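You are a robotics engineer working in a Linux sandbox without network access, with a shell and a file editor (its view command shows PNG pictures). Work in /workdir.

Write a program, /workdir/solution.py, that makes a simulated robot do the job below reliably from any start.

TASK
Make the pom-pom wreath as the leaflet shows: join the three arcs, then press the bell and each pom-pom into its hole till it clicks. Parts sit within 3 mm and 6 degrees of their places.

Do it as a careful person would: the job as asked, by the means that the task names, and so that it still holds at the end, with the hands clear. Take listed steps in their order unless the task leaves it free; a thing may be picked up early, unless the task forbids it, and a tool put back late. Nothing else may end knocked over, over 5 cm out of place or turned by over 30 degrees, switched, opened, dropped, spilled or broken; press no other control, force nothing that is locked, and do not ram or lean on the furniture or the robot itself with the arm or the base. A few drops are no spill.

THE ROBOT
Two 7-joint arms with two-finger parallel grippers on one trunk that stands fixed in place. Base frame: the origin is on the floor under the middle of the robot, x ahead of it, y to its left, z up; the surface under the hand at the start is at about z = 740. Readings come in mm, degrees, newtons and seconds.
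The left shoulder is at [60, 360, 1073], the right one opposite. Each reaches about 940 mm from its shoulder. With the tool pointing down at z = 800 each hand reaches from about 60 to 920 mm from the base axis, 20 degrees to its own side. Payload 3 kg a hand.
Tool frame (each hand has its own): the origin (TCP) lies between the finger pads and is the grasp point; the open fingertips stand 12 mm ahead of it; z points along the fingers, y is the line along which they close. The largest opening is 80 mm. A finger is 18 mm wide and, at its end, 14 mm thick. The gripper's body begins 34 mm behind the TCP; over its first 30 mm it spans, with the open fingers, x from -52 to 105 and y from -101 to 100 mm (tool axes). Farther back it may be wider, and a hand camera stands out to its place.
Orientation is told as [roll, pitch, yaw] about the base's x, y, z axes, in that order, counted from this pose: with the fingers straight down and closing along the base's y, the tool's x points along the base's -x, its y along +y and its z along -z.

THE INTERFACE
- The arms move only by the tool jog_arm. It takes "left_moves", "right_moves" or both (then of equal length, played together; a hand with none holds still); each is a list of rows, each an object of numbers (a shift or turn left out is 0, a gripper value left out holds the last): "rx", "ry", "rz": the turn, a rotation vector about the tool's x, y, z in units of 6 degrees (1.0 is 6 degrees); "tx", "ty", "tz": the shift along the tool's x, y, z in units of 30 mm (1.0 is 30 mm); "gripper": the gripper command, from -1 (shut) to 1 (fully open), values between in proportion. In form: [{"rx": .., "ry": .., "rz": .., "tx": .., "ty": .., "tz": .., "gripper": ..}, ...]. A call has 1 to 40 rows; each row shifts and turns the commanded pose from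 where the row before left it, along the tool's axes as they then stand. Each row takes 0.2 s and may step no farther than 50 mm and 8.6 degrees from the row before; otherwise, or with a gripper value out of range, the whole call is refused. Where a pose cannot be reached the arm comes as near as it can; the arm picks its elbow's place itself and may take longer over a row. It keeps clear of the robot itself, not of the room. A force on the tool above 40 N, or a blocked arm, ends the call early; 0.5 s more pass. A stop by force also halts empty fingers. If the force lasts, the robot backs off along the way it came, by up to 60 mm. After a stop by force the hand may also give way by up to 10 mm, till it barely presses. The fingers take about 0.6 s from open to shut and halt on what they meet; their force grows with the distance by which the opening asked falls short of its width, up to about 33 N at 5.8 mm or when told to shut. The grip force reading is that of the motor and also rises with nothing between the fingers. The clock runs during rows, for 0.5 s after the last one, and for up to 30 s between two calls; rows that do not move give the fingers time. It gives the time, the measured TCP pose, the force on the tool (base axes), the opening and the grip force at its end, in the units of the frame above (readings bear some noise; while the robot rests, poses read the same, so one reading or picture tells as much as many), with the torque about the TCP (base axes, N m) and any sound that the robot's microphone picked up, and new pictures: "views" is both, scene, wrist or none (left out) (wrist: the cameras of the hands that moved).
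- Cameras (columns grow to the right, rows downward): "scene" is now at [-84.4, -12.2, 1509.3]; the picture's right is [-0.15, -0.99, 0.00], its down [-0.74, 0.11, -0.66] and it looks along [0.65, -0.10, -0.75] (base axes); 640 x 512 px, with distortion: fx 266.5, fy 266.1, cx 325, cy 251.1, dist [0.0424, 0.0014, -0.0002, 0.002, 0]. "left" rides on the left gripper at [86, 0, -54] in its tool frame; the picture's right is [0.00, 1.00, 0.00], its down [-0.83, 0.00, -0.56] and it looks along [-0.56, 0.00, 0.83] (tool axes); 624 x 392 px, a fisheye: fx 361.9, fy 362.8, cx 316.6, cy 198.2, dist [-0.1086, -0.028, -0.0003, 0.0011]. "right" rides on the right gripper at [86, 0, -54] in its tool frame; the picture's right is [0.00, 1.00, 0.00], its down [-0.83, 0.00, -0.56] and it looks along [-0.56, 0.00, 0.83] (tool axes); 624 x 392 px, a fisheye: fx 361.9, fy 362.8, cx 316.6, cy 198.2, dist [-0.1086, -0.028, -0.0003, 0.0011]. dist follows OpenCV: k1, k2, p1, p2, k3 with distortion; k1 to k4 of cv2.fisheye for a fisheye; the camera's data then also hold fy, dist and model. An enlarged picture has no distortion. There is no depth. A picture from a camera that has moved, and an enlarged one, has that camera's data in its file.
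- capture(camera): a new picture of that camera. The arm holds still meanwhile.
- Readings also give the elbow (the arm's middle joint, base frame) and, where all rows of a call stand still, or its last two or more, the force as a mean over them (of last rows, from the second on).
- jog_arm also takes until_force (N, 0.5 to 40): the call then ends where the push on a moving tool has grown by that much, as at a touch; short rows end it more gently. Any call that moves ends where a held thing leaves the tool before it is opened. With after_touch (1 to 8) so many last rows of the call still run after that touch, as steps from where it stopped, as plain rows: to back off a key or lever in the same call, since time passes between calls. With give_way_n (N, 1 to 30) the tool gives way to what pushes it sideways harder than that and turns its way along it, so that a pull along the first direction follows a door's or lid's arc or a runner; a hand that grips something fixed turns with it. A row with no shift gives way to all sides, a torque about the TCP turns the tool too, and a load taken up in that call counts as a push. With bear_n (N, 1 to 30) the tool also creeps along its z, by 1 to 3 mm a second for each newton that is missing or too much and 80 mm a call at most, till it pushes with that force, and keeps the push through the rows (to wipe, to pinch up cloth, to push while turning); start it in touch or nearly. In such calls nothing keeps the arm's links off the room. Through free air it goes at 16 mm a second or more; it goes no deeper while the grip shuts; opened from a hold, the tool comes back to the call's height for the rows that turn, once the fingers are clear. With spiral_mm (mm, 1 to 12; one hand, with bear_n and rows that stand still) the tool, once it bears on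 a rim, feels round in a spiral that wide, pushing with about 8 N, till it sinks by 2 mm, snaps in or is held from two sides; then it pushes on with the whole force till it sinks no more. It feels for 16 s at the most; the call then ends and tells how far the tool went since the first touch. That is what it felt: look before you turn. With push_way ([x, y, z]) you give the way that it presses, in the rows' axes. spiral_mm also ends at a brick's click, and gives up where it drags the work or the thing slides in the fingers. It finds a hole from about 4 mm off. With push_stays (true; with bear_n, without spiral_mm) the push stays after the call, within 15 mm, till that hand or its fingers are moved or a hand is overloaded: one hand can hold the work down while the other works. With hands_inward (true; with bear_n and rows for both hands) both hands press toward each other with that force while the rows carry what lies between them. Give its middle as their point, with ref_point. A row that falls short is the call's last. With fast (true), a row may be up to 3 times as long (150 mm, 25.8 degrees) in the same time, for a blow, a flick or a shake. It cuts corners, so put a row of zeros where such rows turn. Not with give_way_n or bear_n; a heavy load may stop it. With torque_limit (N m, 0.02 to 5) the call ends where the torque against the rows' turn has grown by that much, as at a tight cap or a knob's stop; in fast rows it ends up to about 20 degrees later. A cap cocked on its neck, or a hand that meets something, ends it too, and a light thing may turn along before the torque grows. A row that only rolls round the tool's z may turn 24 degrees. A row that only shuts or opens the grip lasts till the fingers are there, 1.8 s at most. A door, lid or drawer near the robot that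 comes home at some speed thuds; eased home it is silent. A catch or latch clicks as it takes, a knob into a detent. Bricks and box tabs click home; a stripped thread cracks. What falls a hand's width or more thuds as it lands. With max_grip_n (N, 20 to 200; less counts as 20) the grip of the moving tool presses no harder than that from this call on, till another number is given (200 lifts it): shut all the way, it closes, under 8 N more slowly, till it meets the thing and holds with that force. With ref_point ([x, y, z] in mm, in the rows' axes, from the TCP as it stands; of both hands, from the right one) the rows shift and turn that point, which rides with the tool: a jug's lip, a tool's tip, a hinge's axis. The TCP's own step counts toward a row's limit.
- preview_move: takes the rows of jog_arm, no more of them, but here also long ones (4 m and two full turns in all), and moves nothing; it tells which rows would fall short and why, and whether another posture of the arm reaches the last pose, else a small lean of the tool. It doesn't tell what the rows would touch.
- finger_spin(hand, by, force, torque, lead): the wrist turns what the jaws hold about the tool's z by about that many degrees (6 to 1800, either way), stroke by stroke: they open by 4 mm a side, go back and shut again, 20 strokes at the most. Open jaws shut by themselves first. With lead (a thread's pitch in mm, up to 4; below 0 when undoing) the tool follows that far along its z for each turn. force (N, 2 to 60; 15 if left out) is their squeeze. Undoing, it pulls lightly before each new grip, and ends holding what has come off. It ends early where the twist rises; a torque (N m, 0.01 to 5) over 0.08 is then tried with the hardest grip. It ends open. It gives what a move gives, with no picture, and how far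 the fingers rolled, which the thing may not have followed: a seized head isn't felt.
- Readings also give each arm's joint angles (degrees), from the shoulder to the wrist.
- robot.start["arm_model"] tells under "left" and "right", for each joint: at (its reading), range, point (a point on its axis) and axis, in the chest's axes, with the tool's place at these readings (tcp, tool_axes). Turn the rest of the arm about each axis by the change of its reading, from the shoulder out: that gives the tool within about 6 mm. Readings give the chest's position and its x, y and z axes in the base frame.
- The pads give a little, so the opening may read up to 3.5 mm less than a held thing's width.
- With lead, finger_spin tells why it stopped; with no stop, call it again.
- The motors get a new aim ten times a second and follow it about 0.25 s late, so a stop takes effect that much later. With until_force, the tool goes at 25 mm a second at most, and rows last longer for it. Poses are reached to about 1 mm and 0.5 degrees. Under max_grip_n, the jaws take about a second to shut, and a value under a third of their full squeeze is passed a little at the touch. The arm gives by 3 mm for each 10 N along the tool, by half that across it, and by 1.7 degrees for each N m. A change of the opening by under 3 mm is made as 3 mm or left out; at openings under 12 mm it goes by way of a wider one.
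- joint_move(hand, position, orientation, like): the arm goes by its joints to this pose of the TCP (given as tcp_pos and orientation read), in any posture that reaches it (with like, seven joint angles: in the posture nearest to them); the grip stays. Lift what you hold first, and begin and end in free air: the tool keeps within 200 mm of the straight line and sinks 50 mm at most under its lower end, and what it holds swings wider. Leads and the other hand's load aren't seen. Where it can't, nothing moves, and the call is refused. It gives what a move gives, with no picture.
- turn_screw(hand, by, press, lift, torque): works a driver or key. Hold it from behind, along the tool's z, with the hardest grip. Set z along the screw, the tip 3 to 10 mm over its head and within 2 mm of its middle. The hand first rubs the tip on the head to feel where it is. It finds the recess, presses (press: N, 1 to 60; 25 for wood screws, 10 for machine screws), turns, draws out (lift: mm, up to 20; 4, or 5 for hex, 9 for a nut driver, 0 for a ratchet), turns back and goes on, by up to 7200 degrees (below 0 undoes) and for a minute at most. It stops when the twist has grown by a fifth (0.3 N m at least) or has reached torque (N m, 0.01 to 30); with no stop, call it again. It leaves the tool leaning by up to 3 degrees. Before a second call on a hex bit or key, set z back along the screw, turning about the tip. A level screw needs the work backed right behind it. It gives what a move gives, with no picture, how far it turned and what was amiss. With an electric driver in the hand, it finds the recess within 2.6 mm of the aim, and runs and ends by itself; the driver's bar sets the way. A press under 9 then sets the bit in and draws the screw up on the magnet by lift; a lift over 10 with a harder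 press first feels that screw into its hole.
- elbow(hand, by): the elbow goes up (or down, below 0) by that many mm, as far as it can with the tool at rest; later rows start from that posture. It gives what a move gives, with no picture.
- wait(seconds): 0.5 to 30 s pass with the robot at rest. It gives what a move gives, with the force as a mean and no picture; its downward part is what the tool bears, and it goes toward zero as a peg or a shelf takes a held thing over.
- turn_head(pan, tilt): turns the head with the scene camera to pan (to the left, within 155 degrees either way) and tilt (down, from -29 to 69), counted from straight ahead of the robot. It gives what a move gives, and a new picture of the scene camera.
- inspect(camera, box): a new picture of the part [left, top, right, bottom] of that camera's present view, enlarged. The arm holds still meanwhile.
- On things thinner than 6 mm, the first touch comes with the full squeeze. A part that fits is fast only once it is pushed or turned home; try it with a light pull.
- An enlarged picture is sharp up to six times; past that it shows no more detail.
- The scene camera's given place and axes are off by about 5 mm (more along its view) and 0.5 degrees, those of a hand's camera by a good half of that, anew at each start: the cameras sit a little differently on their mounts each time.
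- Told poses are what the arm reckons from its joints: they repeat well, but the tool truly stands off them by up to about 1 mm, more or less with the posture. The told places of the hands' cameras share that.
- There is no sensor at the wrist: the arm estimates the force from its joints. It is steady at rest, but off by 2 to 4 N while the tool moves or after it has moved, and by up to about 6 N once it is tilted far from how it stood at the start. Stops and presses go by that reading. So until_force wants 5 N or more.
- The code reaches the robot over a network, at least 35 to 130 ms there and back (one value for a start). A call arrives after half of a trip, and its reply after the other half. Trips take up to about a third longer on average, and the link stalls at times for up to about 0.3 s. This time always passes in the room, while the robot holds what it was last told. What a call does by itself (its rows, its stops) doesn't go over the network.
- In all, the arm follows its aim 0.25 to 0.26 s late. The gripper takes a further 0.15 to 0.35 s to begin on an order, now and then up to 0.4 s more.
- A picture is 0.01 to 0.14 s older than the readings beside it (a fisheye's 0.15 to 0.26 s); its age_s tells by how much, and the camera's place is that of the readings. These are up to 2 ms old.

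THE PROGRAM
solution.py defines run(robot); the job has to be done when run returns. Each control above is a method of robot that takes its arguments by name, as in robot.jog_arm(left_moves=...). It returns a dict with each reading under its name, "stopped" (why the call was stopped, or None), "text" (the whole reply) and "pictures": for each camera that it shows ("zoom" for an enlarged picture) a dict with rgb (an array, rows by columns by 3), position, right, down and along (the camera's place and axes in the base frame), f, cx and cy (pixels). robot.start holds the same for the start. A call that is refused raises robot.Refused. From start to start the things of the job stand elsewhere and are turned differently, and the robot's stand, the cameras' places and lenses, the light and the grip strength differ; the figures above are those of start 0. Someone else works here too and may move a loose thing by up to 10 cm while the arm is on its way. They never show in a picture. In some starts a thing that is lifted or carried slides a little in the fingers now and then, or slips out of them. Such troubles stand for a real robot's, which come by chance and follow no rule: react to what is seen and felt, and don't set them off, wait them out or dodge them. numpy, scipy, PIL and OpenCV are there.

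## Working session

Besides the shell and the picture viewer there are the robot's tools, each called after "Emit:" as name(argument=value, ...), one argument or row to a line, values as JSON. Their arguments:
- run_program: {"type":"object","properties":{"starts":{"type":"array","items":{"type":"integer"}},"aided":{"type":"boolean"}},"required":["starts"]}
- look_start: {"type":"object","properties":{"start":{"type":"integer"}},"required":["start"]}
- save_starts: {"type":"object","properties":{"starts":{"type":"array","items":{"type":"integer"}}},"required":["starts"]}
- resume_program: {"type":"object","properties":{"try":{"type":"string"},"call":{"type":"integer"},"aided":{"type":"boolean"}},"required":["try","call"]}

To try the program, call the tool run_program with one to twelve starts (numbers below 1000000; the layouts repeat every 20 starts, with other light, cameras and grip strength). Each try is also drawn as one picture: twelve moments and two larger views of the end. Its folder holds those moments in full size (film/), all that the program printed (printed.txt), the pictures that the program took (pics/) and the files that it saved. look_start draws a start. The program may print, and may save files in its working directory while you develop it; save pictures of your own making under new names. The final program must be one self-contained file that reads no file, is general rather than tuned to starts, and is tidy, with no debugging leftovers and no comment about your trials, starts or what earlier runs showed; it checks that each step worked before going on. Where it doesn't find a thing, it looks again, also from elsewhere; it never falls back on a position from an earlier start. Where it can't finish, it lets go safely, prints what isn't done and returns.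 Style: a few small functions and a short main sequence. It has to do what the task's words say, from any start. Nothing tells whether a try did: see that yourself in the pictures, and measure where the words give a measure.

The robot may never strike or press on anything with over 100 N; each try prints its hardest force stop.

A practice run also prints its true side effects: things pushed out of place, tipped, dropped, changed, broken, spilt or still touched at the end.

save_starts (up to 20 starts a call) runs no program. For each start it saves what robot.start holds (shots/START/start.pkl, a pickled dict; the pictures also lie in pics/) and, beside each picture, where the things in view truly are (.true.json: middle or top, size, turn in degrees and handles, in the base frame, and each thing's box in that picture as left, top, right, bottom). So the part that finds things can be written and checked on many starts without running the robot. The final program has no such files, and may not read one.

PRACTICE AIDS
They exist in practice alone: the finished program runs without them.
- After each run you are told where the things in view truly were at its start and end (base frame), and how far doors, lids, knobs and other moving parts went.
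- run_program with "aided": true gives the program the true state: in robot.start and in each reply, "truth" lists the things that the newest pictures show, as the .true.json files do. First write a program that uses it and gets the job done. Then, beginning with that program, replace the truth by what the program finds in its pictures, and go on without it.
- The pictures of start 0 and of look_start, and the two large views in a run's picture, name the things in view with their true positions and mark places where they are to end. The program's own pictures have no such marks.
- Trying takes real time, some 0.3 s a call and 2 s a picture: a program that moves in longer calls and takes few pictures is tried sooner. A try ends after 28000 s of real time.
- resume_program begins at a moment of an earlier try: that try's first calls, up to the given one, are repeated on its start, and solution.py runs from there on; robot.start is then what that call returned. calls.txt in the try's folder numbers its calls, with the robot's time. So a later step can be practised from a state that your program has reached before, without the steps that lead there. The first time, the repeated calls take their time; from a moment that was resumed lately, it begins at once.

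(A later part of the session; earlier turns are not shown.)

```bash
cd /workdir && cat s6_skills.py s7_main.py
```

```text
# ---------------------------------------------------------------- moving the hands and the things

SURVEY_POSES = ((450, 420, 0, 15), (700, 420, 0, 8), (700, 110, 0, 8), (450, 110, 0, 15),
                (560, 170, -90, 15), (560, 200, -180, 0))  # x, y, yaw and pitch of the left hand
SURVEY_ORDER = {"left": (0, 1, 2, 3, 4, 5), "right": (3, 2, 1, 0, 4, 5)}
MEETING_POINT, MEETING_LEAN = np.array([520.0, 0.0, 905.0]), 49.5
PEG_LEAN = 2 * MEETING_LEAN - 90  # toward the taker's camera, which so sees the tip past the ball


def meeting_axes(hand):
    return tool_axes(-90 * SIDE[hand], -MEETING_LEAN)


def parked(hand):
    return Pose(np.array([470.0, 400.0 * SIDE[hand], 1020.0]), meeting_axes(hand))


def go(rig, scene, hand, goal, opening=None):
    """Travel over the things on the table, with what the hand holds."""
    points = np.vstack([hand_points(80)] + [rig.load[hand]] * (rig.load[hand] is not None))
    path = route(Room(scene), hand, rig.aim[hand], goal, points)
    rig.move({hand: path}, opening=None if opening is None else {hand: opening})


def park(rig, scene, hand):
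    if np.linalg.norm(rig.aim[hand].at - parked(hand).at) > 25:
        go(rig, scene, hand, parked(hand))


def travel(rig, scene, hand, goal, opening=None):
    """Like go, once the other hand is out of the way."""
    park(rig, scene, OTHER[hand])
    go(rig, scene, hand, goal, opening)


def survey(rig, scene, sway):
    """Look over the whole table with both hands and map it; sway shifts the viewpoints."""
    views = []
    for step in range(len(SURVEY_POSES)):
        paths = {}
        for hand in HANDS:
            x, y, yaw, pitch = SURVEY_POSES[SURVEY_ORDER[hand][step]]
            paths[hand] = [Pose(np.array([x, y * SIDE[hand], 1040.0]) + sway, tool_axes(yaw * SIDE[hand], pitch))]
        rig.move(paths, opening=dict.fromkeys(HANDS, 0))
        views += rig.look(*HANDS)
    rig.move({hand: [parked(hand)] for hand in HANDS})
    if scene.fixed is None:
        learn_greys(views)
        calibrate(views)
    map_table(views, scene)
    for ball in scene.balls:
        study_ball(ball, views, scene)


def look_at_ball(rig, scene, ball, hand, pose, opening):
    travel(rig, scene, hand, pose, opening)
    if not observe(ball, *rig.look(hand), scene, 30):
        scene.doubted.append(ball)
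        raise Setback(f"the {NAME[ball.kind]} is not where it was seen")


def look_at_arc(rig, scene, arc, hand, pose, opening):
    travel(rig, scene, hand, pose, opening)
    frame, shown = fit_frame(*rig.look(hand), arc.frame, arc.count)
    if len(shown) < 3:
        raise Setback("an arc is not where it was seen")
    arc.set_frame(frame)


def close_in(rig, scene, thing, plans, hands=HANDS):
    """Hover over the best of the plans and look again, till the look bears it out; None if none does."""
    for _ in range(3):
        plan = choose(Room(scene, [thing]), plans(thing), hands)
        if plan is None:
            return None
        first = plan.poses[0]
        if isinstance(thing, Ball):
            look_at_ball(rig, scene, thing, plan.hand, Pose(thing.at, first.axes).backed(80), plan.opening)
        else:
            look_at_arc(rig, scene, thing, plan.hand, first.backed(100), plan.opening)
        alike = [other for other in plans(thing) if other.poses[0].angle_to(first) < 32]
        if plan := choose(Room(scene, [thing]), alike, [plan.hand]):
            return plan
    return None


def grasp(rig, plan, thing, width):
    """Go down to the plan's first pose, shut the fingers on a part of that width, and lift it."""
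    hand, pose = plan.hand, plan.poses[0]
    rig.move({hand: [pose.backed(36)]}, opening={hand: plan.opening})
    rig.move({hand: [pose]}, step=5, until_force=12)
    came_to = rig.grip(hand, 0)
    if abs(came_to - width) > 3:
        rig.grip(hand, max(plan.opening, came_to + 8))
        raise Setback(f"the fingers shut to {came_to:.0f} mm, not to {width:.0f}")
    pose = rig.pose(hand)
    rig.load[hand] = pose.to_tool(thing.outline() - 20 * UP)
    rig.move({hand: [rig.aim[hand].backed(12), rig.aim[hand].backed(12).shifted(30 * UP)]}, step=10)
    return pose


def let_go(rig, hand, opening):
    rig.grip(hand, opening)
    rig.load[hand] = None
    rig.move({hand: [rig.aim[hand].backed(40)]}, step=14)


def put_down(rig, scene, hand, pose, opening):
    """Lower what the hand holds to that pose, or till it touches, and let go."""
    travel(rig, scene, hand, pose.shifted(22 * UP))
    rig.try_move({hand: [pose]}, step=4, until_force=7)
    let_go(rig, hand, opening)


def lay_ball_aside(rig, scene, ball):
    """Take a ball to a free place and lay it there with its peg level."""
    plan = close_in(rig, scene, ball, ball_grips)
    if plan is None:
        raise Setback(f"there is no room to take hold of a {NAME[ball.kind]}")
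    hand = plan.hand
    spot = free_spot(scene, [ball], hand, ball.at, 65)
    held = ball.moved_by(plan.poses[0].inverse())
    release = choose(Room(scene, [ball]), ball_releases(held, spot), [hand])
    if release is None:
        raise Setback("there is no room to put a ball down")
    grasp(rig, plan, ball, 2 * ball.radius - 1)
    put_down(rig, scene, hand, release.poses[0], release.opening)
    vars(ball).update(vars(held.moved_by(release.poses[0])))


def clear_balls(rig, scene, in_the_way):
    for ball in [ball for ball in scene.balls if in_the_way(ball) and not scene.is_doubted(ball)]:
        lay_ball_aside(rig, scene, ball)


def free_arc(rig, scene, arc, plans):
    """Clear the balls off an arc, and from beside it till the fingers have room; gives the best plan."""
    for gap in (3, 25, 55):
        clear_balls(rig, scene, lambda ball: min(gap_to(arc, at[None]) - r for at, r in ball.spheres()) < gap)
        if plan := choose(Room(scene, [arc]), plans(arc)):
            return plan
    return None


def lift_arc(rig, scene, arc, plans, hands=HANDS):
    """Gives the plan that was followed and the arc's frame in the tool's."""
    plan = close_in(rig, scene, arc, plans, hands)
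    if plan is None:
        raise Setback("there is no room to take hold of an arc")
    held = grasp(rig, plan, arc, OUTER - INNER).inverse() @ arc.frame
    held.at[1] = np.copysign(HOLE_CIRCLE, held.at[1])
    return plan, held


def carry_arc(rig, scene, arc, goals):
    plans = partial(arc_grips, goals=goals)
    free_arc(rig, scene, arc, plans)
    plan, held = lift_arc(rig, scene, arc, plans)
    put_down(rig, scene, plan.hand, plan.poses[1].shifted(-0.5 * UP), 62)
    arc.set_frame(plan.poses[1] @ held)
    look_at_arc(rig, scene, arc, plan.hand, plan.poses[1].backed(100), 62)


def lay_arc_aside(rig, scene, arc):
    spot = free_spot(scene, [], "left" if arc.point(0)[1] > 0 else "right", arc.point(0), 115)
    carry_arc(rig, scene, arc, [Arc(at_height(spot, ARC_TOP) - 70 * heading(a), a) for a in range(0, 360, 45)])


def clear_arcs(rig, scene, place, but):
    """Move the loose arcs that lie on a place."""
    for arc in [arc for arc in scene.arcs if arc is not but and gap_to(place, arc.outline()) < 12]:
        lay_arc_aside(rig, scene, arc)


def clear_site(rig, scene):
    clear_balls(rig, scene, lambda ball: level_distance(ball.at, scene.site.centre) < RING_ROOM + 10)


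# ---------------------------------------------------------------- the ring

def lay_hanger(rig, scene):
    """Step 1: the arc with the loop goes where there is room for the whole ring."""
    if len(scene.arcs) < 3:
        raise Setback("not all three arcs are in sight")
    hangers = [arc for arc in scene.arcs if arc.has_loop]
    scene.site = choose_site(scene, (hangers or scene.arcs)[0])
    if len(hangers) != 1:
        loops = np.vstack([arc.loop() for arc in scene.arcs])
        clear_balls(rig, scene, lambda ball: level_distance(ball.at, loops).min() < 35)
        raise Setback("it is not clear which arc has the loop")
    hanger = hangers[0]
    clear_site(rig, scene)
    if level_distance(hanger.outline(), scene.site.outline()).max() > 1:
        clear_arcs(rig, scene, scene.site, hanger)
        carry_arc(rig, scene, hanger, [scene.site])
    scene.arcs.remove(hanger)
    scene.ring = scene.site = hanger


def look_at_ring(rig, scene, hand, axes, count):
    """Look down on the ring, fitted as that many arcs; gives its frame and the holes that show."""
    middle = replace(scene.ring, count=count).holes().mean(0)
    travel(rig, scene, hand, Pose(middle + 25 * axes[:, 0], axes).backed(135), 62)
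    return fit_frame(*rig.look(hand), scene.ring.frame, count)


def lower_arc(rig, hand, pose):
    """Lower an arc into its joints; where it catches on one, feel round till it drops in."""
    rig.move({hand: [pose.shifted(15 * UP)]}, step=4)
    for radius in (1.5, 3.0, None):
        rig.try_move({hand: [pose.shifted(-2 * UP)]}, step=2, until_force=7)
        above = rig.pose(hand).at[2] - pose.at[2]
        if above < 2.5:
            return
        if radius:
            circle = [pose.shifted((above - 2) * UP + radius * heading(angle)) for angle in range(0, 361, 30)]
            rig.move({hand: circle + [pose.shifted((above - 2) * UP)]})
    raise Setback("the arc caught on the joint")


def join_arc(rig, scene):
    """Steps 2 and 3: an arc's socket is lowered over the ring's tab."""
    if not scene.arcs:
        raise Setback("no loose arc is in sight")
    ring, place = scene.ring, scene.ring.next_arc()
    arc = min(scene.arcs, key=lambda arc: gap_to(place, arc.outline()))
    clear_site(rig, scene)
    clear_arcs(rig, scene, place, arc)
    plans = partial(arc_grips, goals=[place], senses=(1,))
    plan = free_arc(rig, scene, arc, plans)
    if plan is None:
        return lay_arc_aside(rig, scene, arc)
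    hand = plan.hand
    frame, shown = look_at_ring(rig, scene, hand, plan.poses[1].axes, ring.count)
    if len(shown) < 3 * ring.count:
        raise Setback("the ring is not where it was")
    ring.set_frame(frame)
    goal = Pose(frame.at, frame.axes @ turn(UP * 120 * ring.count))
    _, held = lift_arc(rig, scene, arc, plans, [hand])
    travel(rig, scene, hand, (goal @ held.inverse()).shifted(25 * UP))
    frame, shown = fit_frame(*rig.look(hand), rig.pose(hand) @ held, 1, tilt_slack=0.5, height_slack=2.0)
    if len(shown) < 2:
        raise Setback("the arc has shifted in the fingers")
    pose = goal @ frame.inverse() @ rig.pose(hand)
    lower_arc(rig, hand, pose)
    let_go(rig, hand, 62)
    frame, shown = look_at_ring(rig, scene, hand, pose.axes, ring.count + 1)
    if np.bincount(shown // 4, minlength=ring.count + 1).min() < 3:
        raise Setback("the arc does not sit in the ring")
    scene.arcs.remove(arc)
    ring.set_frame(frame)
    ring.count += 1


# ---------------------------------------------------------------- the bell and the pom-poms

def pinch_peg(rig, scene, ball):
    """Pick a ball up by its peg, laying it elsewhere first if need be; gives the hand and the ball in its frame."""
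    for _ in range(10):
        if plan := close_in(rig, scene, ball, peg_pinches):
            held = ball.moved_by(grasp(rig, plan, ball, PEG_WIDTH).inverse())
            scene.balls.remove(ball)
            return plan.hand, replace(held, at=held.at * [1, 0, 1], peg=unit(held.peg * [1, 0, 1]))
        if not ball.peg_is_sure and len(close_views(ball)) < 3 and (plan := choose(Room(scene), ball_views(ball))):
            look_at_ball(rig, scene, ball, plan.hand, plan.poses[0], plan.opening)
        else:
            lay_ball_aside(rig, scene, ball)
    raise Setback(f"the peg of a {NAME[ball.kind]} cannot be reached")


def hand_over(rig, scene, giver, held):
    """The other hand takes the ball from behind, along its peg; gives the ball in its tool frame."""
    taker = OTHER[giver]
    axes = meeting_axes(giver) @ turn(Y * np.degrees(np.arcsin(held.peg[2])))
    travel(rig, scene, giver, Pose(MEETING_POINT - axes @ held.at, axes))
    rig.move({taker: [Pose(MEETING_POINT, meeting_axes(taker)).backed(75)]}, opening={taker: 66})
    view, = rig.look(taker)
    ball = held.moved_by(rig.pose(giver))
    seen = sight_ball(view, ball, 12)
    pose = Pose(ball.at if seen is None else seen, meeting_axes(taker))
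    rig.move({taker: [pose.backed(30), pose]}, step=15)
    if abs(rig.grip(taker, 0) - 2 * ball.radius + 1) > 3:
        rig.grip(taker, 66)
        raise Setback(f"the other hand did not get hold of the {NAME[ball.kind]}")
    rig.load[taker] = lattice(64, *[(-32, 32)] * 3)
    let_go(rig, giver, 26)
    rig.move({giver: [rig.aim[giver].backed(40), parked(giver)]})
    return taker, Ball(ball.kind, np.zeros(3), turn(Y * PEG_LEAN) @ UP, True)


def seat_pose(scene, hand, held, k, like=None):
    plans = [plan for plan in insertions(held, scene.ring, k) if like is None or plan.poses[0].angle_to(like) < 60]
    plan = choose(Room(scene), plans, [hand])
    if plan is None:
        raise Setback("there is no room over the hole")
    return plan.poses[0]


def measure_peg(rig, scene, hand, held, axes):
    """Look at the held ball's peg against the bare table inside the ring."""
    sight = unit(axes @ (held.tip - CAMERA_AT))
    tip = at_height(scene.ring.centre, TABLE) + sight * 85 / sight[2]
    travel(rig, scene, hand, Pose(tip - axes @ held.tip, axes))
    view, = rig.look(hand)
    ball = find_tip(view, held.moved_by(rig.pose(hand)))
    if ball is None:
        raise Setback("the peg does not show")
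    return ball.moved_by(rig.pose(hand).inverse())


def find_hole(rig, scene, hand, pose, k):
    rig.move({hand: [pose.shifted(65 * UP - 35 * pose.axes[:, 0])]})
    frame, shown = fit_frame(*rig.look(hand), scene.ring.frame, 3)
    if not len(shown) or level_distance(frame.to_base(ARC_FRAME_HOLES[shown]), scene.ring.hole(k)).min() > 15:
        raise Setback("the hole is not where it should be")
    scene.ring.set_frame(frame)


def press(rig, hand, pose):
    """Lower the peg; if it finds the hole, press till it clicks. Tells whether it found the hole."""
    rig.move({hand: [pose.shifted(32 * UP), pose.shifted(16 * UP)]}, step=15, rest=1)
    rig.aim[hand] = rig.pose(hand)
    rig.try_move({hand: [pose.shifted(14 * UP), pose.shifted(5 * UP)]}, step=2, rest=1)
    if rig.pose(hand).at[2] > pose.at[2] + 8:
        return False
    for depth in (4, 7, 10):
        if rig.heard("snap"):
            break
        rig.try_move({hand: [pose.shifted(-depth * UP)]}, step=1.5, until_force=30)
    if not rig.heard("snap"):
        raise Setback("the peg does not click")
    rig.move({hand: [rig.pose(hand)]})
    return True


def fit_ball(rig, scene, kind, k):
    """Steps 4 to 7: fetch a ball of that kind and press it into hole k."""
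    clear_site(rig, scene)
    balls = scene.likely(kind)
    if not balls:
        raise Setback(f"no loose {NAME[kind]} is in sight")
    ball = min(balls, key=lambda ball: (choose(Room(scene, [ball]), peg_pinches(ball)) is None, not ball.peg_is_sure))
    hand, held = hand_over(rig, scene, *pinch_peg(rig, scene, ball))
    pose = seat_pose(scene, hand, held, k)
    for _ in range(4):
        held = measure_peg(rig, scene, hand, held, pose.axes)
        find_hole(rig, scene, hand, seat_pose(scene, hand, held, k, pose), k)
        pose = seat_pose(scene, hand, held, k, pose)
        if press(rig, hand, pose):
            scene.filled[k] = kind
            return let_go(rig, hand, 2 * held.radius + 10)
        touched = held.moved_by(rig.pose(hand))
        sight = unit(held.tip - CAMERA_AT)
        held.at = held.at + sight * (ARC_TOP - touched.tip[2]) / (pose.axes @ sight)[2]
        rig.move({hand: [rig.aim[hand].shifted(30 * UP)]}, step=10)
    raise Setback("the peg does not find the hole")


# ---------------------------------------------------------------- the job

MOST_ROUNDS = 14


def open_holes(scene):
    return [(kind, k) for kind, holes in LEAFLET for k in holes if k not in scene.filled]


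def assemble(rig, scene):
    """Carry on with the leaflet's steps from wherever the work stands."""
    if scene.ring is None:
        lay_hanger(rig, scene)
    while scene.ring.count < 3:
        join_arc(rig, scene)
    for kind, k in open_holes(scene):
        fit_ball(rig, scene, kind, k)


def stand_clear(rig, scene):
    """Draw the hands back, lay down whatever they still hold, and park them."""
    if scene.fixed is None:
        return
    for hand in HANDS:
        if rig.opening(hand) < 2.5:
            rig.load[hand] = None
        if rig.pose(hand).at[2] < 950:
            rig.try_move({hand: [rig.aim[hand].backed(50)]}, step=15)
    for hand in sorted(HANDS, key=lambda hand: rig.load[hand] is not None):
        if rig.load[hand] is not None:
            spot = free_spot(scene, [], hand, rig.pose(hand).at, abs(rig.load[hand]).max() + 25)
            pose = Pose(at_height(spot, TABLE + 14), tool_axes(-45 * SIDE[hand]))
            put_down(rig, scene, hand, pose.shifted(UP * 0), 70)
        park(rig, scene, hand)


def run(robot):
    rig, scene = Rig(robot), Scene()
    for round_number in range(MOST_ROUNDS):
        try:
            stand_clear(rig, scene)
            survey(rig, scene, 35 * heading(140.0 * round_number) * (round_number > 0))
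            assemble(rig, scene)
            break
        except Setback as setback:
            print(f"Setback: {setback}.")
    stand_clear(rig, scene)
    print("Done." if not open_holes(scene) else f"Not done: {open_holes(scene)}")
```

```bash
cd /workdir && cat s3_close.py s5_plan.py
```

```text
# ---------------------------------------------------------------- close looks

ARC_FRAME_HOLES = HOLE_CIRCLE * heading(np.array([a + 120 * i for i in range(3) for a in ARC_HOLES]))


def fit_frame(view, frame, count, reach=12.0, tilt_slack=0.3, height_slack=1.0):
    """Refine the frame of an arc, or of joined ones, by its holes; also gives which of them show."""
    holes = ARC_FRAME_HOLES[:4 * count]
    middle = frame.to_base(holes.mean(0))
    found = find_holes(view, grid(middle, 130, 0.4, frame.axes[:, 0], frame.axes[:, 1]))
    gaps = np.linalg.norm(frame.to_base(holes)[:, None] - found, axis=-1)
    shown = np.flatnonzero((gaps < reach).any(1))
    if not len(shown):
        return frame, shown
    rays = unit(found[gaps[shown].argmin(1)] - view.at)
    pivot = frame.to_base(holes[shown].mean(0))

    def moved(values):
        spin = turn(values[3:])
        return Pose(pivot + values[:3] + spin @ (frame.at - pivot), spin @ frame.axes)

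    def misfit(values):
        misses = np.cross(moved(values).to_base(holes[shown]) - view.at, rays)
        return np.concatenate([misses.ravel() / 0.15, values / [5, 5, height_slack, tilt_slack, tilt_slack, 3]])

    fit = least_squares(misfit, np.zeros(6), loss="soft_l1")
    misses = np.linalg.norm(fit.fun[:-6].reshape(-1, 3), axis=1) * 0.15
    return moved(fit.x), shown[misses < 1.2]


def facing(view, middle, half, step):
    """A grid round a point that stands square to the line of sight, and the grid's axes."""
    ray = unit(middle - view.at)
    across = unit(np.cross(view.axes[1], ray))
    axes = np.array([across, np.cross(ray, across), ray])
    return grid(middle, half, step, *axes[:2]), axes


def patch(view, middle, half):
    """The appearance round a point at one pixel a millimetre, what is in view, and the axes."""
    plane, axes = facing(view, middle, half, 0.5)
    rgb, seen = view.sample(plane)
    seen = seen[::2, ::2]
    if seen.mean() < 0.2:
        return np.zeros((4,) + seen.shape, np.float32), seen, axes
    return appearance(cv2.GaussianBlur(rgb, (0, 0), 0.7)[::2, ::2], seen), seen, axes


def peak_of(score):
    """Where a smooth score peaks, between the pixels, counted from the middle."""
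    near = score > score.max() - 0.3 * (score.max() - np.median(score))
    labels = ndimage.label(near)[0]
    weight = (score - score[near].min() + 1e-6) * (labels == labels.flat[score.argmax()])
    return np.array(ndimage.center_of_mass(weight ** 2)) - len(score) // 2


def sight_ball(view, ball, reach):
    """The point, at the ball's distance, at which a view shows a ball of its kind; or None."""
    layers, seen, axes = patch(view, ball.at, reach + 32)
    mask = ball_masks(layers, 1.0)[ball.kind] & seen
    core, rim = disc(ball.radius - 3), disc(30) - np.pad(disc(25), 5)
    shown = match(seen, core / core.sum())
    score = match(mask, core / core.sum()) / (shown + 0.01) - match(mask, rim) / (match(seen, rim) + 1)
    score = (score * (shown > 0.6))[32:-32, 32:-32]
    if score.max() < 0.5:
        return None
    middle = ball.at + peak_of(score) @ axes[:2]
    layers, seen, axes = patch(view, middle, 32)
    return middle + peak_of(outline_contrast(layers, seen, ball.radius)[27:-27, 27:-27]) @ axes[:2]


def outline_contrast(layers, seen, radius):
    """For each middle, how clearly a circle of that radius parts two different appearances."""
    ticks = np.arange(-26, 27)
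    off, sector = np.hypot(ticks[:, None], ticks), np.arctan2(ticks[:, None], ticks) // (np.pi / 8)
    step = (off - radius) * np.exp(-(off - radius) ** 2 / 4)
    features = np.dstack([layers[0] / 0.05, layers[1] / 0.05, layers[2] / 0.25, layers[3] / 0.015])
    contrast = np.zeros(seen.shape)
    for i in range(-8, 8):
        inner, outer = (np.maximum(sign * step, 0) * (sector == i) for sign in (-1, 1))
        jump = np.linalg.norm(match(features, inner / inner.sum() - outer / outer.sum()), axis=-1)
        contrast += np.log1p(jump) * (match(~seen, inner + outer) < 0.1)
    return contrast


def nearest_to_rays(sightings, height):
    """The point nearest to the lines of sight, drawn lightly to a likely height."""
    rows, wanted = [0.4 * UP], [[0.4 * height]]
    for origin, point, weight in sightings:
        ray = unit(point - origin)
        rows.append(weight * (np.eye(3) - np.outer(ray, ray)))
        wanted.append(rows[-1] @ origin)
    return np.linalg.lstsq(np.vstack(rows), np.concatenate(wanted), rcond=None)[0]


def spread_ways(count=1100):
    """Directions spread evenly over the sphere, but for those a resting peg cannot take."""
    rise = 1 - (2 * np.arange(count) + 1) / count
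    ways = heading(np.arange(count) * 137.508) * np.sqrt(1 - rise ** 2)[:, None] + rise[:, None] * UP
    return ways[rise > -0.75]


PEG_WAYS = spread_ways()


def peg_cover(pixels, ways, radius, distance):
    """Which pixels round a ball its collar and peg cover, for each way; all in the axes of a patch."""
    side, away = np.hypot(ways[:, :1], ways[:, 1:2]) + 1e-6, ways[:, 2:]
    along, across = ways[:, :2] / side @ pixels.T, ways[:, [1, 0]] * np.float32([1, -1]) / side @ pixels.T
    covered = np.zeros(along.shape, bool)
    for root, end, half in ((radius - 1.5, radius + COLLAR, 6.8), (radius, radius + PEG, 2.9)):
        scale = distance / (distance + end * away)
        chord = (half * scale) ** 2 - across ** 2
        bulge = np.sqrt(abs(chord)) * abs(away + end / distance * side ** 2)
        covered |= (chord > 0) & (along > root * side * scale - bulge) & (along < end * side * scale + bulge)
    return covered & ((away < 0) | (np.hypot(*pixels.T) > radius))


def peg_evidence(view, ball, wood, ways=PEG_WAYS):
    """How much of the wood colour round a ball a peg would explain, for each of the ways."""
    layers, seen, axes = patch(view, ball.at, 36)
    plane, _ = facing(view, ball.at, 36, 1.0)
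    off = np.linalg.norm(plane - ball.at, axis=-1)
    behind = np.zeros(seen.shape, bool)
    for z in (TABLE + 1, ARC_TOP - 5, ARC_TOP, BLOCK_TOP):
        reach = (z - view.at[2]) / np.minimum(plane[..., 2:] - view.at[2], -1)
        behind |= height_at(wood, view.at + reach * (plane - view.at)) >= z
    masks = ball_masks(layers, 1.0)
    evidence = np.where(is_wood(*layers[:2]), ~behind | (off < ball.radius - 1), -0.7)
    evidence[(masks["red"] | masks["green"] | masks["bell"]) & (off > ball.radius + 2)] = 0
    if ball.kind == "bell":  # its rim and the haloes of its glints have the tint of wood
        inside = off < ball.radius + 2
        brass = inside & (layers[0] > 0.95)
        glint = grown(layers[2] > np.median(layers[2][inside]) + 0.6, 3 * CELL)
        evidence[inside & (glint | (evidence > 0) & ~opened((evidence > 0) & ~brass, 2 * CELL))] = 0
        evidence[brass] = -0.7
    telling = seen & (evidence != 0) & (off < 37)
    pixels = (plane[telling] - ball.at) @ axes[:2].T
    distance = float(np.linalg.norm(ball.at - view.at))
    return peg_cover(np.float32(pixels), np.float32(ways @ axes.T), ball.radius, distance) @ evidence[telling]


def settle_peg(ball):
    """The peg's likeliest way from all evidence so far; it is sure if no other way comes close."""
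    best = ball.evidence.max()
    likely = ball.evidence > best - max(0.15 * best, 6)
    near = likely & (PEG_WAYS @ PEG_WAYS[ball.evidence.argmax()] > np.cos(np.radians(16)))
    ball.peg = unit((ball.evidence[near] - ball.evidence[likely].min() + 1) @ PEG_WAYS[near])
    ball.peg_is_sure = bool(best > 20 and near.sum() >= 0.9 * likely.sum())


def observe(ball, view, scene, reach):
    """Add a view to what is known of a ball's place and its peg; tells whether it shows the ball."""
    point = sight_ball(view, ball, reach)
    if point is None:
        return False
    if np.linalg.norm(point - ball.at) > 6:
        ball.sightings, ball.evidence = [], 0.0
    wood = scene.wood_heights()
    weight = (330 / np.linalg.norm(point - view.at)) ** 2
    ball.sightings.append((view.at, point, weight))
    ball.at = nearest_to_rays(ball.sightings, height_at(wood, point) + ball.radius)
    seen = replace(ball, at=view.at + unit(point - view.at) * np.linalg.norm(ball.at - view.at))
    ball.evidence = ball.evidence + weight * peg_evidence(view, seen, cv2.dilate(wood, disc(2)))
    settle_peg(ball)
    return True


def study_ball(ball, views, scene):
    """Refine a ball's place and find its peg, from the survey's nearest views."""
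    views = [view for view in views if view.sample(grid(ball.at, 30, 15))[1].all()]
    for view in sorted(views, key=lambda view: np.linalg.norm(view.at - ball.at))[:4]:
        observe(ball, view, scene, 14)


def find_tip(view, ball):
    """The way that the peg of a held ball points, seen against the bare table; or None."""
    across = unit(np.cross(ball.peg, view.at - ball.at))
    ways = unit(grid(ball.peg, 0.5, 0.02, across, np.cross(across, ball.peg))).reshape(-1, 3)
    evidence = peg_evidence(view, ball, np.full(MAP_SHAPE, TABLE), ways)
    if evidence.max() < 6:
        return None
    return replace(ball, peg=unit(ways[evidence > 0.93 * evidence.max()].mean(0)))


# ---------------------------------------------------------------- planning

MARGINS = np.array([0, 2, 4, 6, 8, 11])
RING_ROOM = 150.0  # kept free of loose things round the ring's middle


def lattice(step, *spans):
    ticks = [np.linspace(low, high, int(np.ceil((high - low) / step)) + 1) for low, high in spans]
    return np.stack(np.meshgrid(*ticks), -1).reshape(-1, 3)


# Points of the hand in its tool frame: the body, its rear, the camera and the wrist.
BODY = np.vstack([lattice(10, (-20, 20), (-101, 101), (-34, -34)), lattice(32, (-32, 32), (-101, 101), (-108, -50)),
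                  lattice(12, (-52, -30), (-16, 16), (-45, -45)), lattice(12, (75, 111), (-13, 13), (-48, -48)),
                  lattice(40, (-52, 111), (-16, 16), (-82, -82)), 90 * heading(np.arange(0, 360, 20)) - 110 * UP])


def hand_points(opening):
    """The hand, with all the space that its fingers sweep as they shut."""
    half = opening / 2
    return np.vstack([BODY, lattice(5, (-9, 9), (-half - 14, half + 14), (12, 12)),
                      lattice(10, (-10, 10), (-half - 19, half + 19), (-12, -12)),
                      lattice(10, (-10, 10), (-half - 26, half + 26), (-22, -22))])


class Room:
    """Tells how near the hand comes to the things on the table."""

    def __init__(self, scene, without=()):
        heights = scene.heights(without)
        raised = np.where(heights > TABLE, heights, 0).astype(np.float32)
        self.roofs = np.array([cv2.dilate(raised, disc(m / CELL)) + 0.7 * m for m in MARGINS[1:]])

    def margin(self, poses, points):
        points = np.vstack([pose.to_base(points) for pose in poses])
        if points[:, 2].min() < TABLE + 1.5:
            return 0
        return MARGINS[(height_at(self.roofs, points) < points[:, 2]).all(1).sum()]


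def strain(hand, pose):
    """How awkward a pose is for an arm; infinite where it is out of reach."""
    reach = level_distance(pose.backed(200).at, shoulder(hand))
    _, yaw, easiest = lean_and_yaw(hand, pose)
    if not 330 < reach < 775 or abs(yaw - easiest) > 160 or pose.at[1] * SIDE[hand] < -200:
        return np.inf
    return ((reach - 520) / 170) ** 2 + ((yaw - easiest) / 110) ** 2


@dataclass
class Plan:
    """Poses that one hand is to take, with its fingers at that opening."""
    cost: float
    poses: list
    opening: float
    hand: str = None


def choose(room, plans, hands=HANDS):
    """The best of the plans that a hand can follow with room to spare, or None."""
    rated = [replace(plan, hand=hand, cost=plan.cost + sum(strain(hand, pose) for pose in plan.poses))
             for plan in plans for hand in hands]
    best = None
    for plan in sorted(rated, key=lambda plan: plan.cost):
        if plan.cost - MARGINS[-1] >= (best.cost if best else np.inf):
            break
        margin = room.margin([pose.backed(d) for pose in plan.poses for d in (0, 15, 40, 80)], hand_points(plan.opening))
        if margin and (best is None or plan.cost - margin < best.cost):
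            best = replace(plan, cost=plan.cost - margin)
    return best


def peg_pinches(ball):
    """The fingers stand across the peg, just clear of its collar, with the camera at the peg's end."""
    rise = np.degrees(np.arcsin(ball.peg[2]))
    if ball.peg_is_sure and -13 < rise < 40:
        axes = tool_axes(bearing(ball.peg) + 180, rise if rise > 13 else 0)
        pose = Pose(ball.at + axes[:, 0] * (ball.radius + PEG + 1.5), axes).backed(2)
        yield from (Plan(cost, [pose], opening) for cost, opening in ((0, 24), (2, 16)))


def ball_grips(ball):
    """Grips across the ball that keep off the peg; best those that leave it easy to lay level."""
    peg = ball.peg if ball.peg_is_sure else np.zeros(3)
    for yaw, pitch, roll, back in product(range(0, 360, 15), (0, 12, -12, 25, -25), (0, 15, -15), (1, 7)):
        axes = tool_axes(yaw, pitch, roll)
        forward, across, down = peg @ axes
        if abs(across) < 0.72:
            levelling = np.degrees(np.arctan2(down, abs(forward))) * np.sign(forward)
            cost = 5 * abs(across) + (abs(pitch) + 2 * abs(roll)) / 10 + back / 6 + max(-levelling - 15, levelling - 40, 0) / 5
            yield Plan(cost, [Pose(ball.at, axes).backed(back)], 2 * ball.radius + 11)


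def ball_releases(held, spot):
    """Ways to put a ball, given in the tool frame, down with its peg as level as may be."""
    for yaw, pitch in product(range(0, 360, 30), range(-20, 41, 5)):
        axes = tool_axes(yaw, pitch)
        rise = np.degrees(np.arcsin((axes @ held.peg)[2])) if held.peg_is_sure else 0
        pose = Pose(at_height(spot, TABLE + held.radius + 0.5) - axes @ held.at, axes)
        yield Plan(abs(rise) / 2 + abs(pitch) / 20, [pose], 2 * held.radius + 14)


def close_views(ball):
    """The sides from which a ball has been seen from near by."""
    return [unit(origin - point) for origin, point, weight in ball.sightings if weight > 2]


def ball_views(ball):
    """Poses to look at a ball from; best those from a side that it has not been seen from."""
    for yaw, pitch in product(range(0, 360, 30), (-10, 10, 25)):
        pose = Pose(ball.at, tool_axes(yaw, pitch)).backed(90)
        side = unit(pose.to_base(CAMERA_AT) - ball.at)
        yield Plan(12 * max([side @ other for other in close_views(ball)], default=0) + pitch / 15, [pose], 50)


def arc_grips(arc, goals, senses=(1, -1)):
    """Grips across an arc, each with the pose that puts it at one of the goals."""
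    places = [along for along in range(-42, 43, 7) if not arc.has_loop or abs(along - LOOP_ANGLE) > 14]
    for along, sense, goal in product(places, senses, goals):
        grip = Pose(at_height(arc.point(along), TABLE + 14), tool_axes(arc.angle + along + 90 * sense))
        release = goal.frame @ arc.frame.inverse() @ grip
        for cost, opening, shift in ((0, 62, 0), (2.5, 52, 0), (3, 62, -6), (3, 62, 6)):
            yield Plan(cost + abs(along) / 7, [grip.shifted(shift * grip.axes[:, 1]), release], opening)


def free_spot(scene, without, hand, near, room_wanted):
    """A place on the bare table, off the ring's site, that is handy for that hand."""
    points = table_plane(TABLE)
    free = depth_in((scene.heights(without) <= TABLE) & (level_distance(points, scene.site.centre) > RING_ROOM))
    reach = level_distance(points, shoulder(hand))
    cost = ((reach - 500) / 90) ** 2 + level_distance(points, near) / 150 + np.maximum(room_wanted - free, 0) / 3
    cost[(points[..., 1] * SIDE[hand] < -100) | (abs(points[..., 1]) > 520) | (free < room_wanted / 2)] = np.inf
    if np.isinf(cost.min()):
        raise Setback("there is no free place on the table")
    return points[np.unravel_index(cost.argmin(), MAP_SHAPE)]


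def gap_to(arc, points):
    """About how far the nearest of the points lies outside an arc."""
    angles = np.clip(wrapped(bearing(points - arc.centre) - arc.angle), -55, 60)
    return level_distance(points, arc.point(angles)).min() - (OUTER - INNER) / 2


def choose_site(scene, hanger):
    """Where to build the ring: in easy reach of both hands, and with little to clear away."""
    clearance = depth_in((scene.fixed <= TABLE) & ~footprint(scene.blocks))

    def cost(site):
        reach = max(level_distance(site.centre, shoulder(hand)) for hand in HANDS)
        balls = sum(level_distance(ball.at, site.centre) < RING_ROOM + 20 for ball in scene.balls)
        plain = [arc.outline() for arc in scene.arcs if arc is not hanger]
        arcs = sum(gap_to(site, outline) < 30 for outline in plain)
        arcs += all(gap_to(Arc(site.centre, site.angle + 120), outline) < 30 for outline in plain)
        crowding = max(RING_ROOM + 10 - height_at(clearance, site.centre), 0)
        return (max(reach - 540, 0) / 50) ** 2 + balls + 4 * arcs + crowding / 3 + abs(wrapped(site.angle - 30)) / 200

    sites = [Arc(np.array([x, y, ARC_TOP]), angle, has_loop=True)
             for x, y, angle in product(range(410, 620, 20), range(-100, 101, 20), range(30, 360, 60))]
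    stay = replace(hanger)
    return min(sites + [stay] * bool(hanger.centre[0] > 400), key=lambda site: cost(site) - 3 * (site is stay))


def route(room, hand, start, goal, points):
    """Up, across at the lowest height that leaves room, and down."""
    for z in (860, 900, 950, 1000, 1050):
        rise, fall = (Pose(at_height(pose.at, max(z, pose.at[2])), pose.axes) for pose in (start, goal))
        if room.margin(poses_between(hand, rise, fall, 25), points) == MARGINS[-1]:
            break
    return [pose for pose in (rise, fall) if pose.at[2] > (start if pose is rise else goal).at[2] + 1] + [goal]


def insertions(held, ring, k):
    """Poses that seat a held ball in a hole, with the fingers shutting about along the ring's radius."""
    hole = ring.hole(k)
    for side, twist in product((90, -90), (0, 12, -12)):
        axes = tool_axes(bearing(hole - ring.centre) + side + twist)
        peg = axes @ held.peg
        axes = turn(unit(np.cross(UP, peg) + 1e-9) * np.degrees(np.arccos(-peg[2]))) @ axes
        yield Plan(abs(twist) / 6, [Pose(hole - UP * SEAT_DEPTH - axes @ held.tip, axes)], 2 * held.radius + 10)
```

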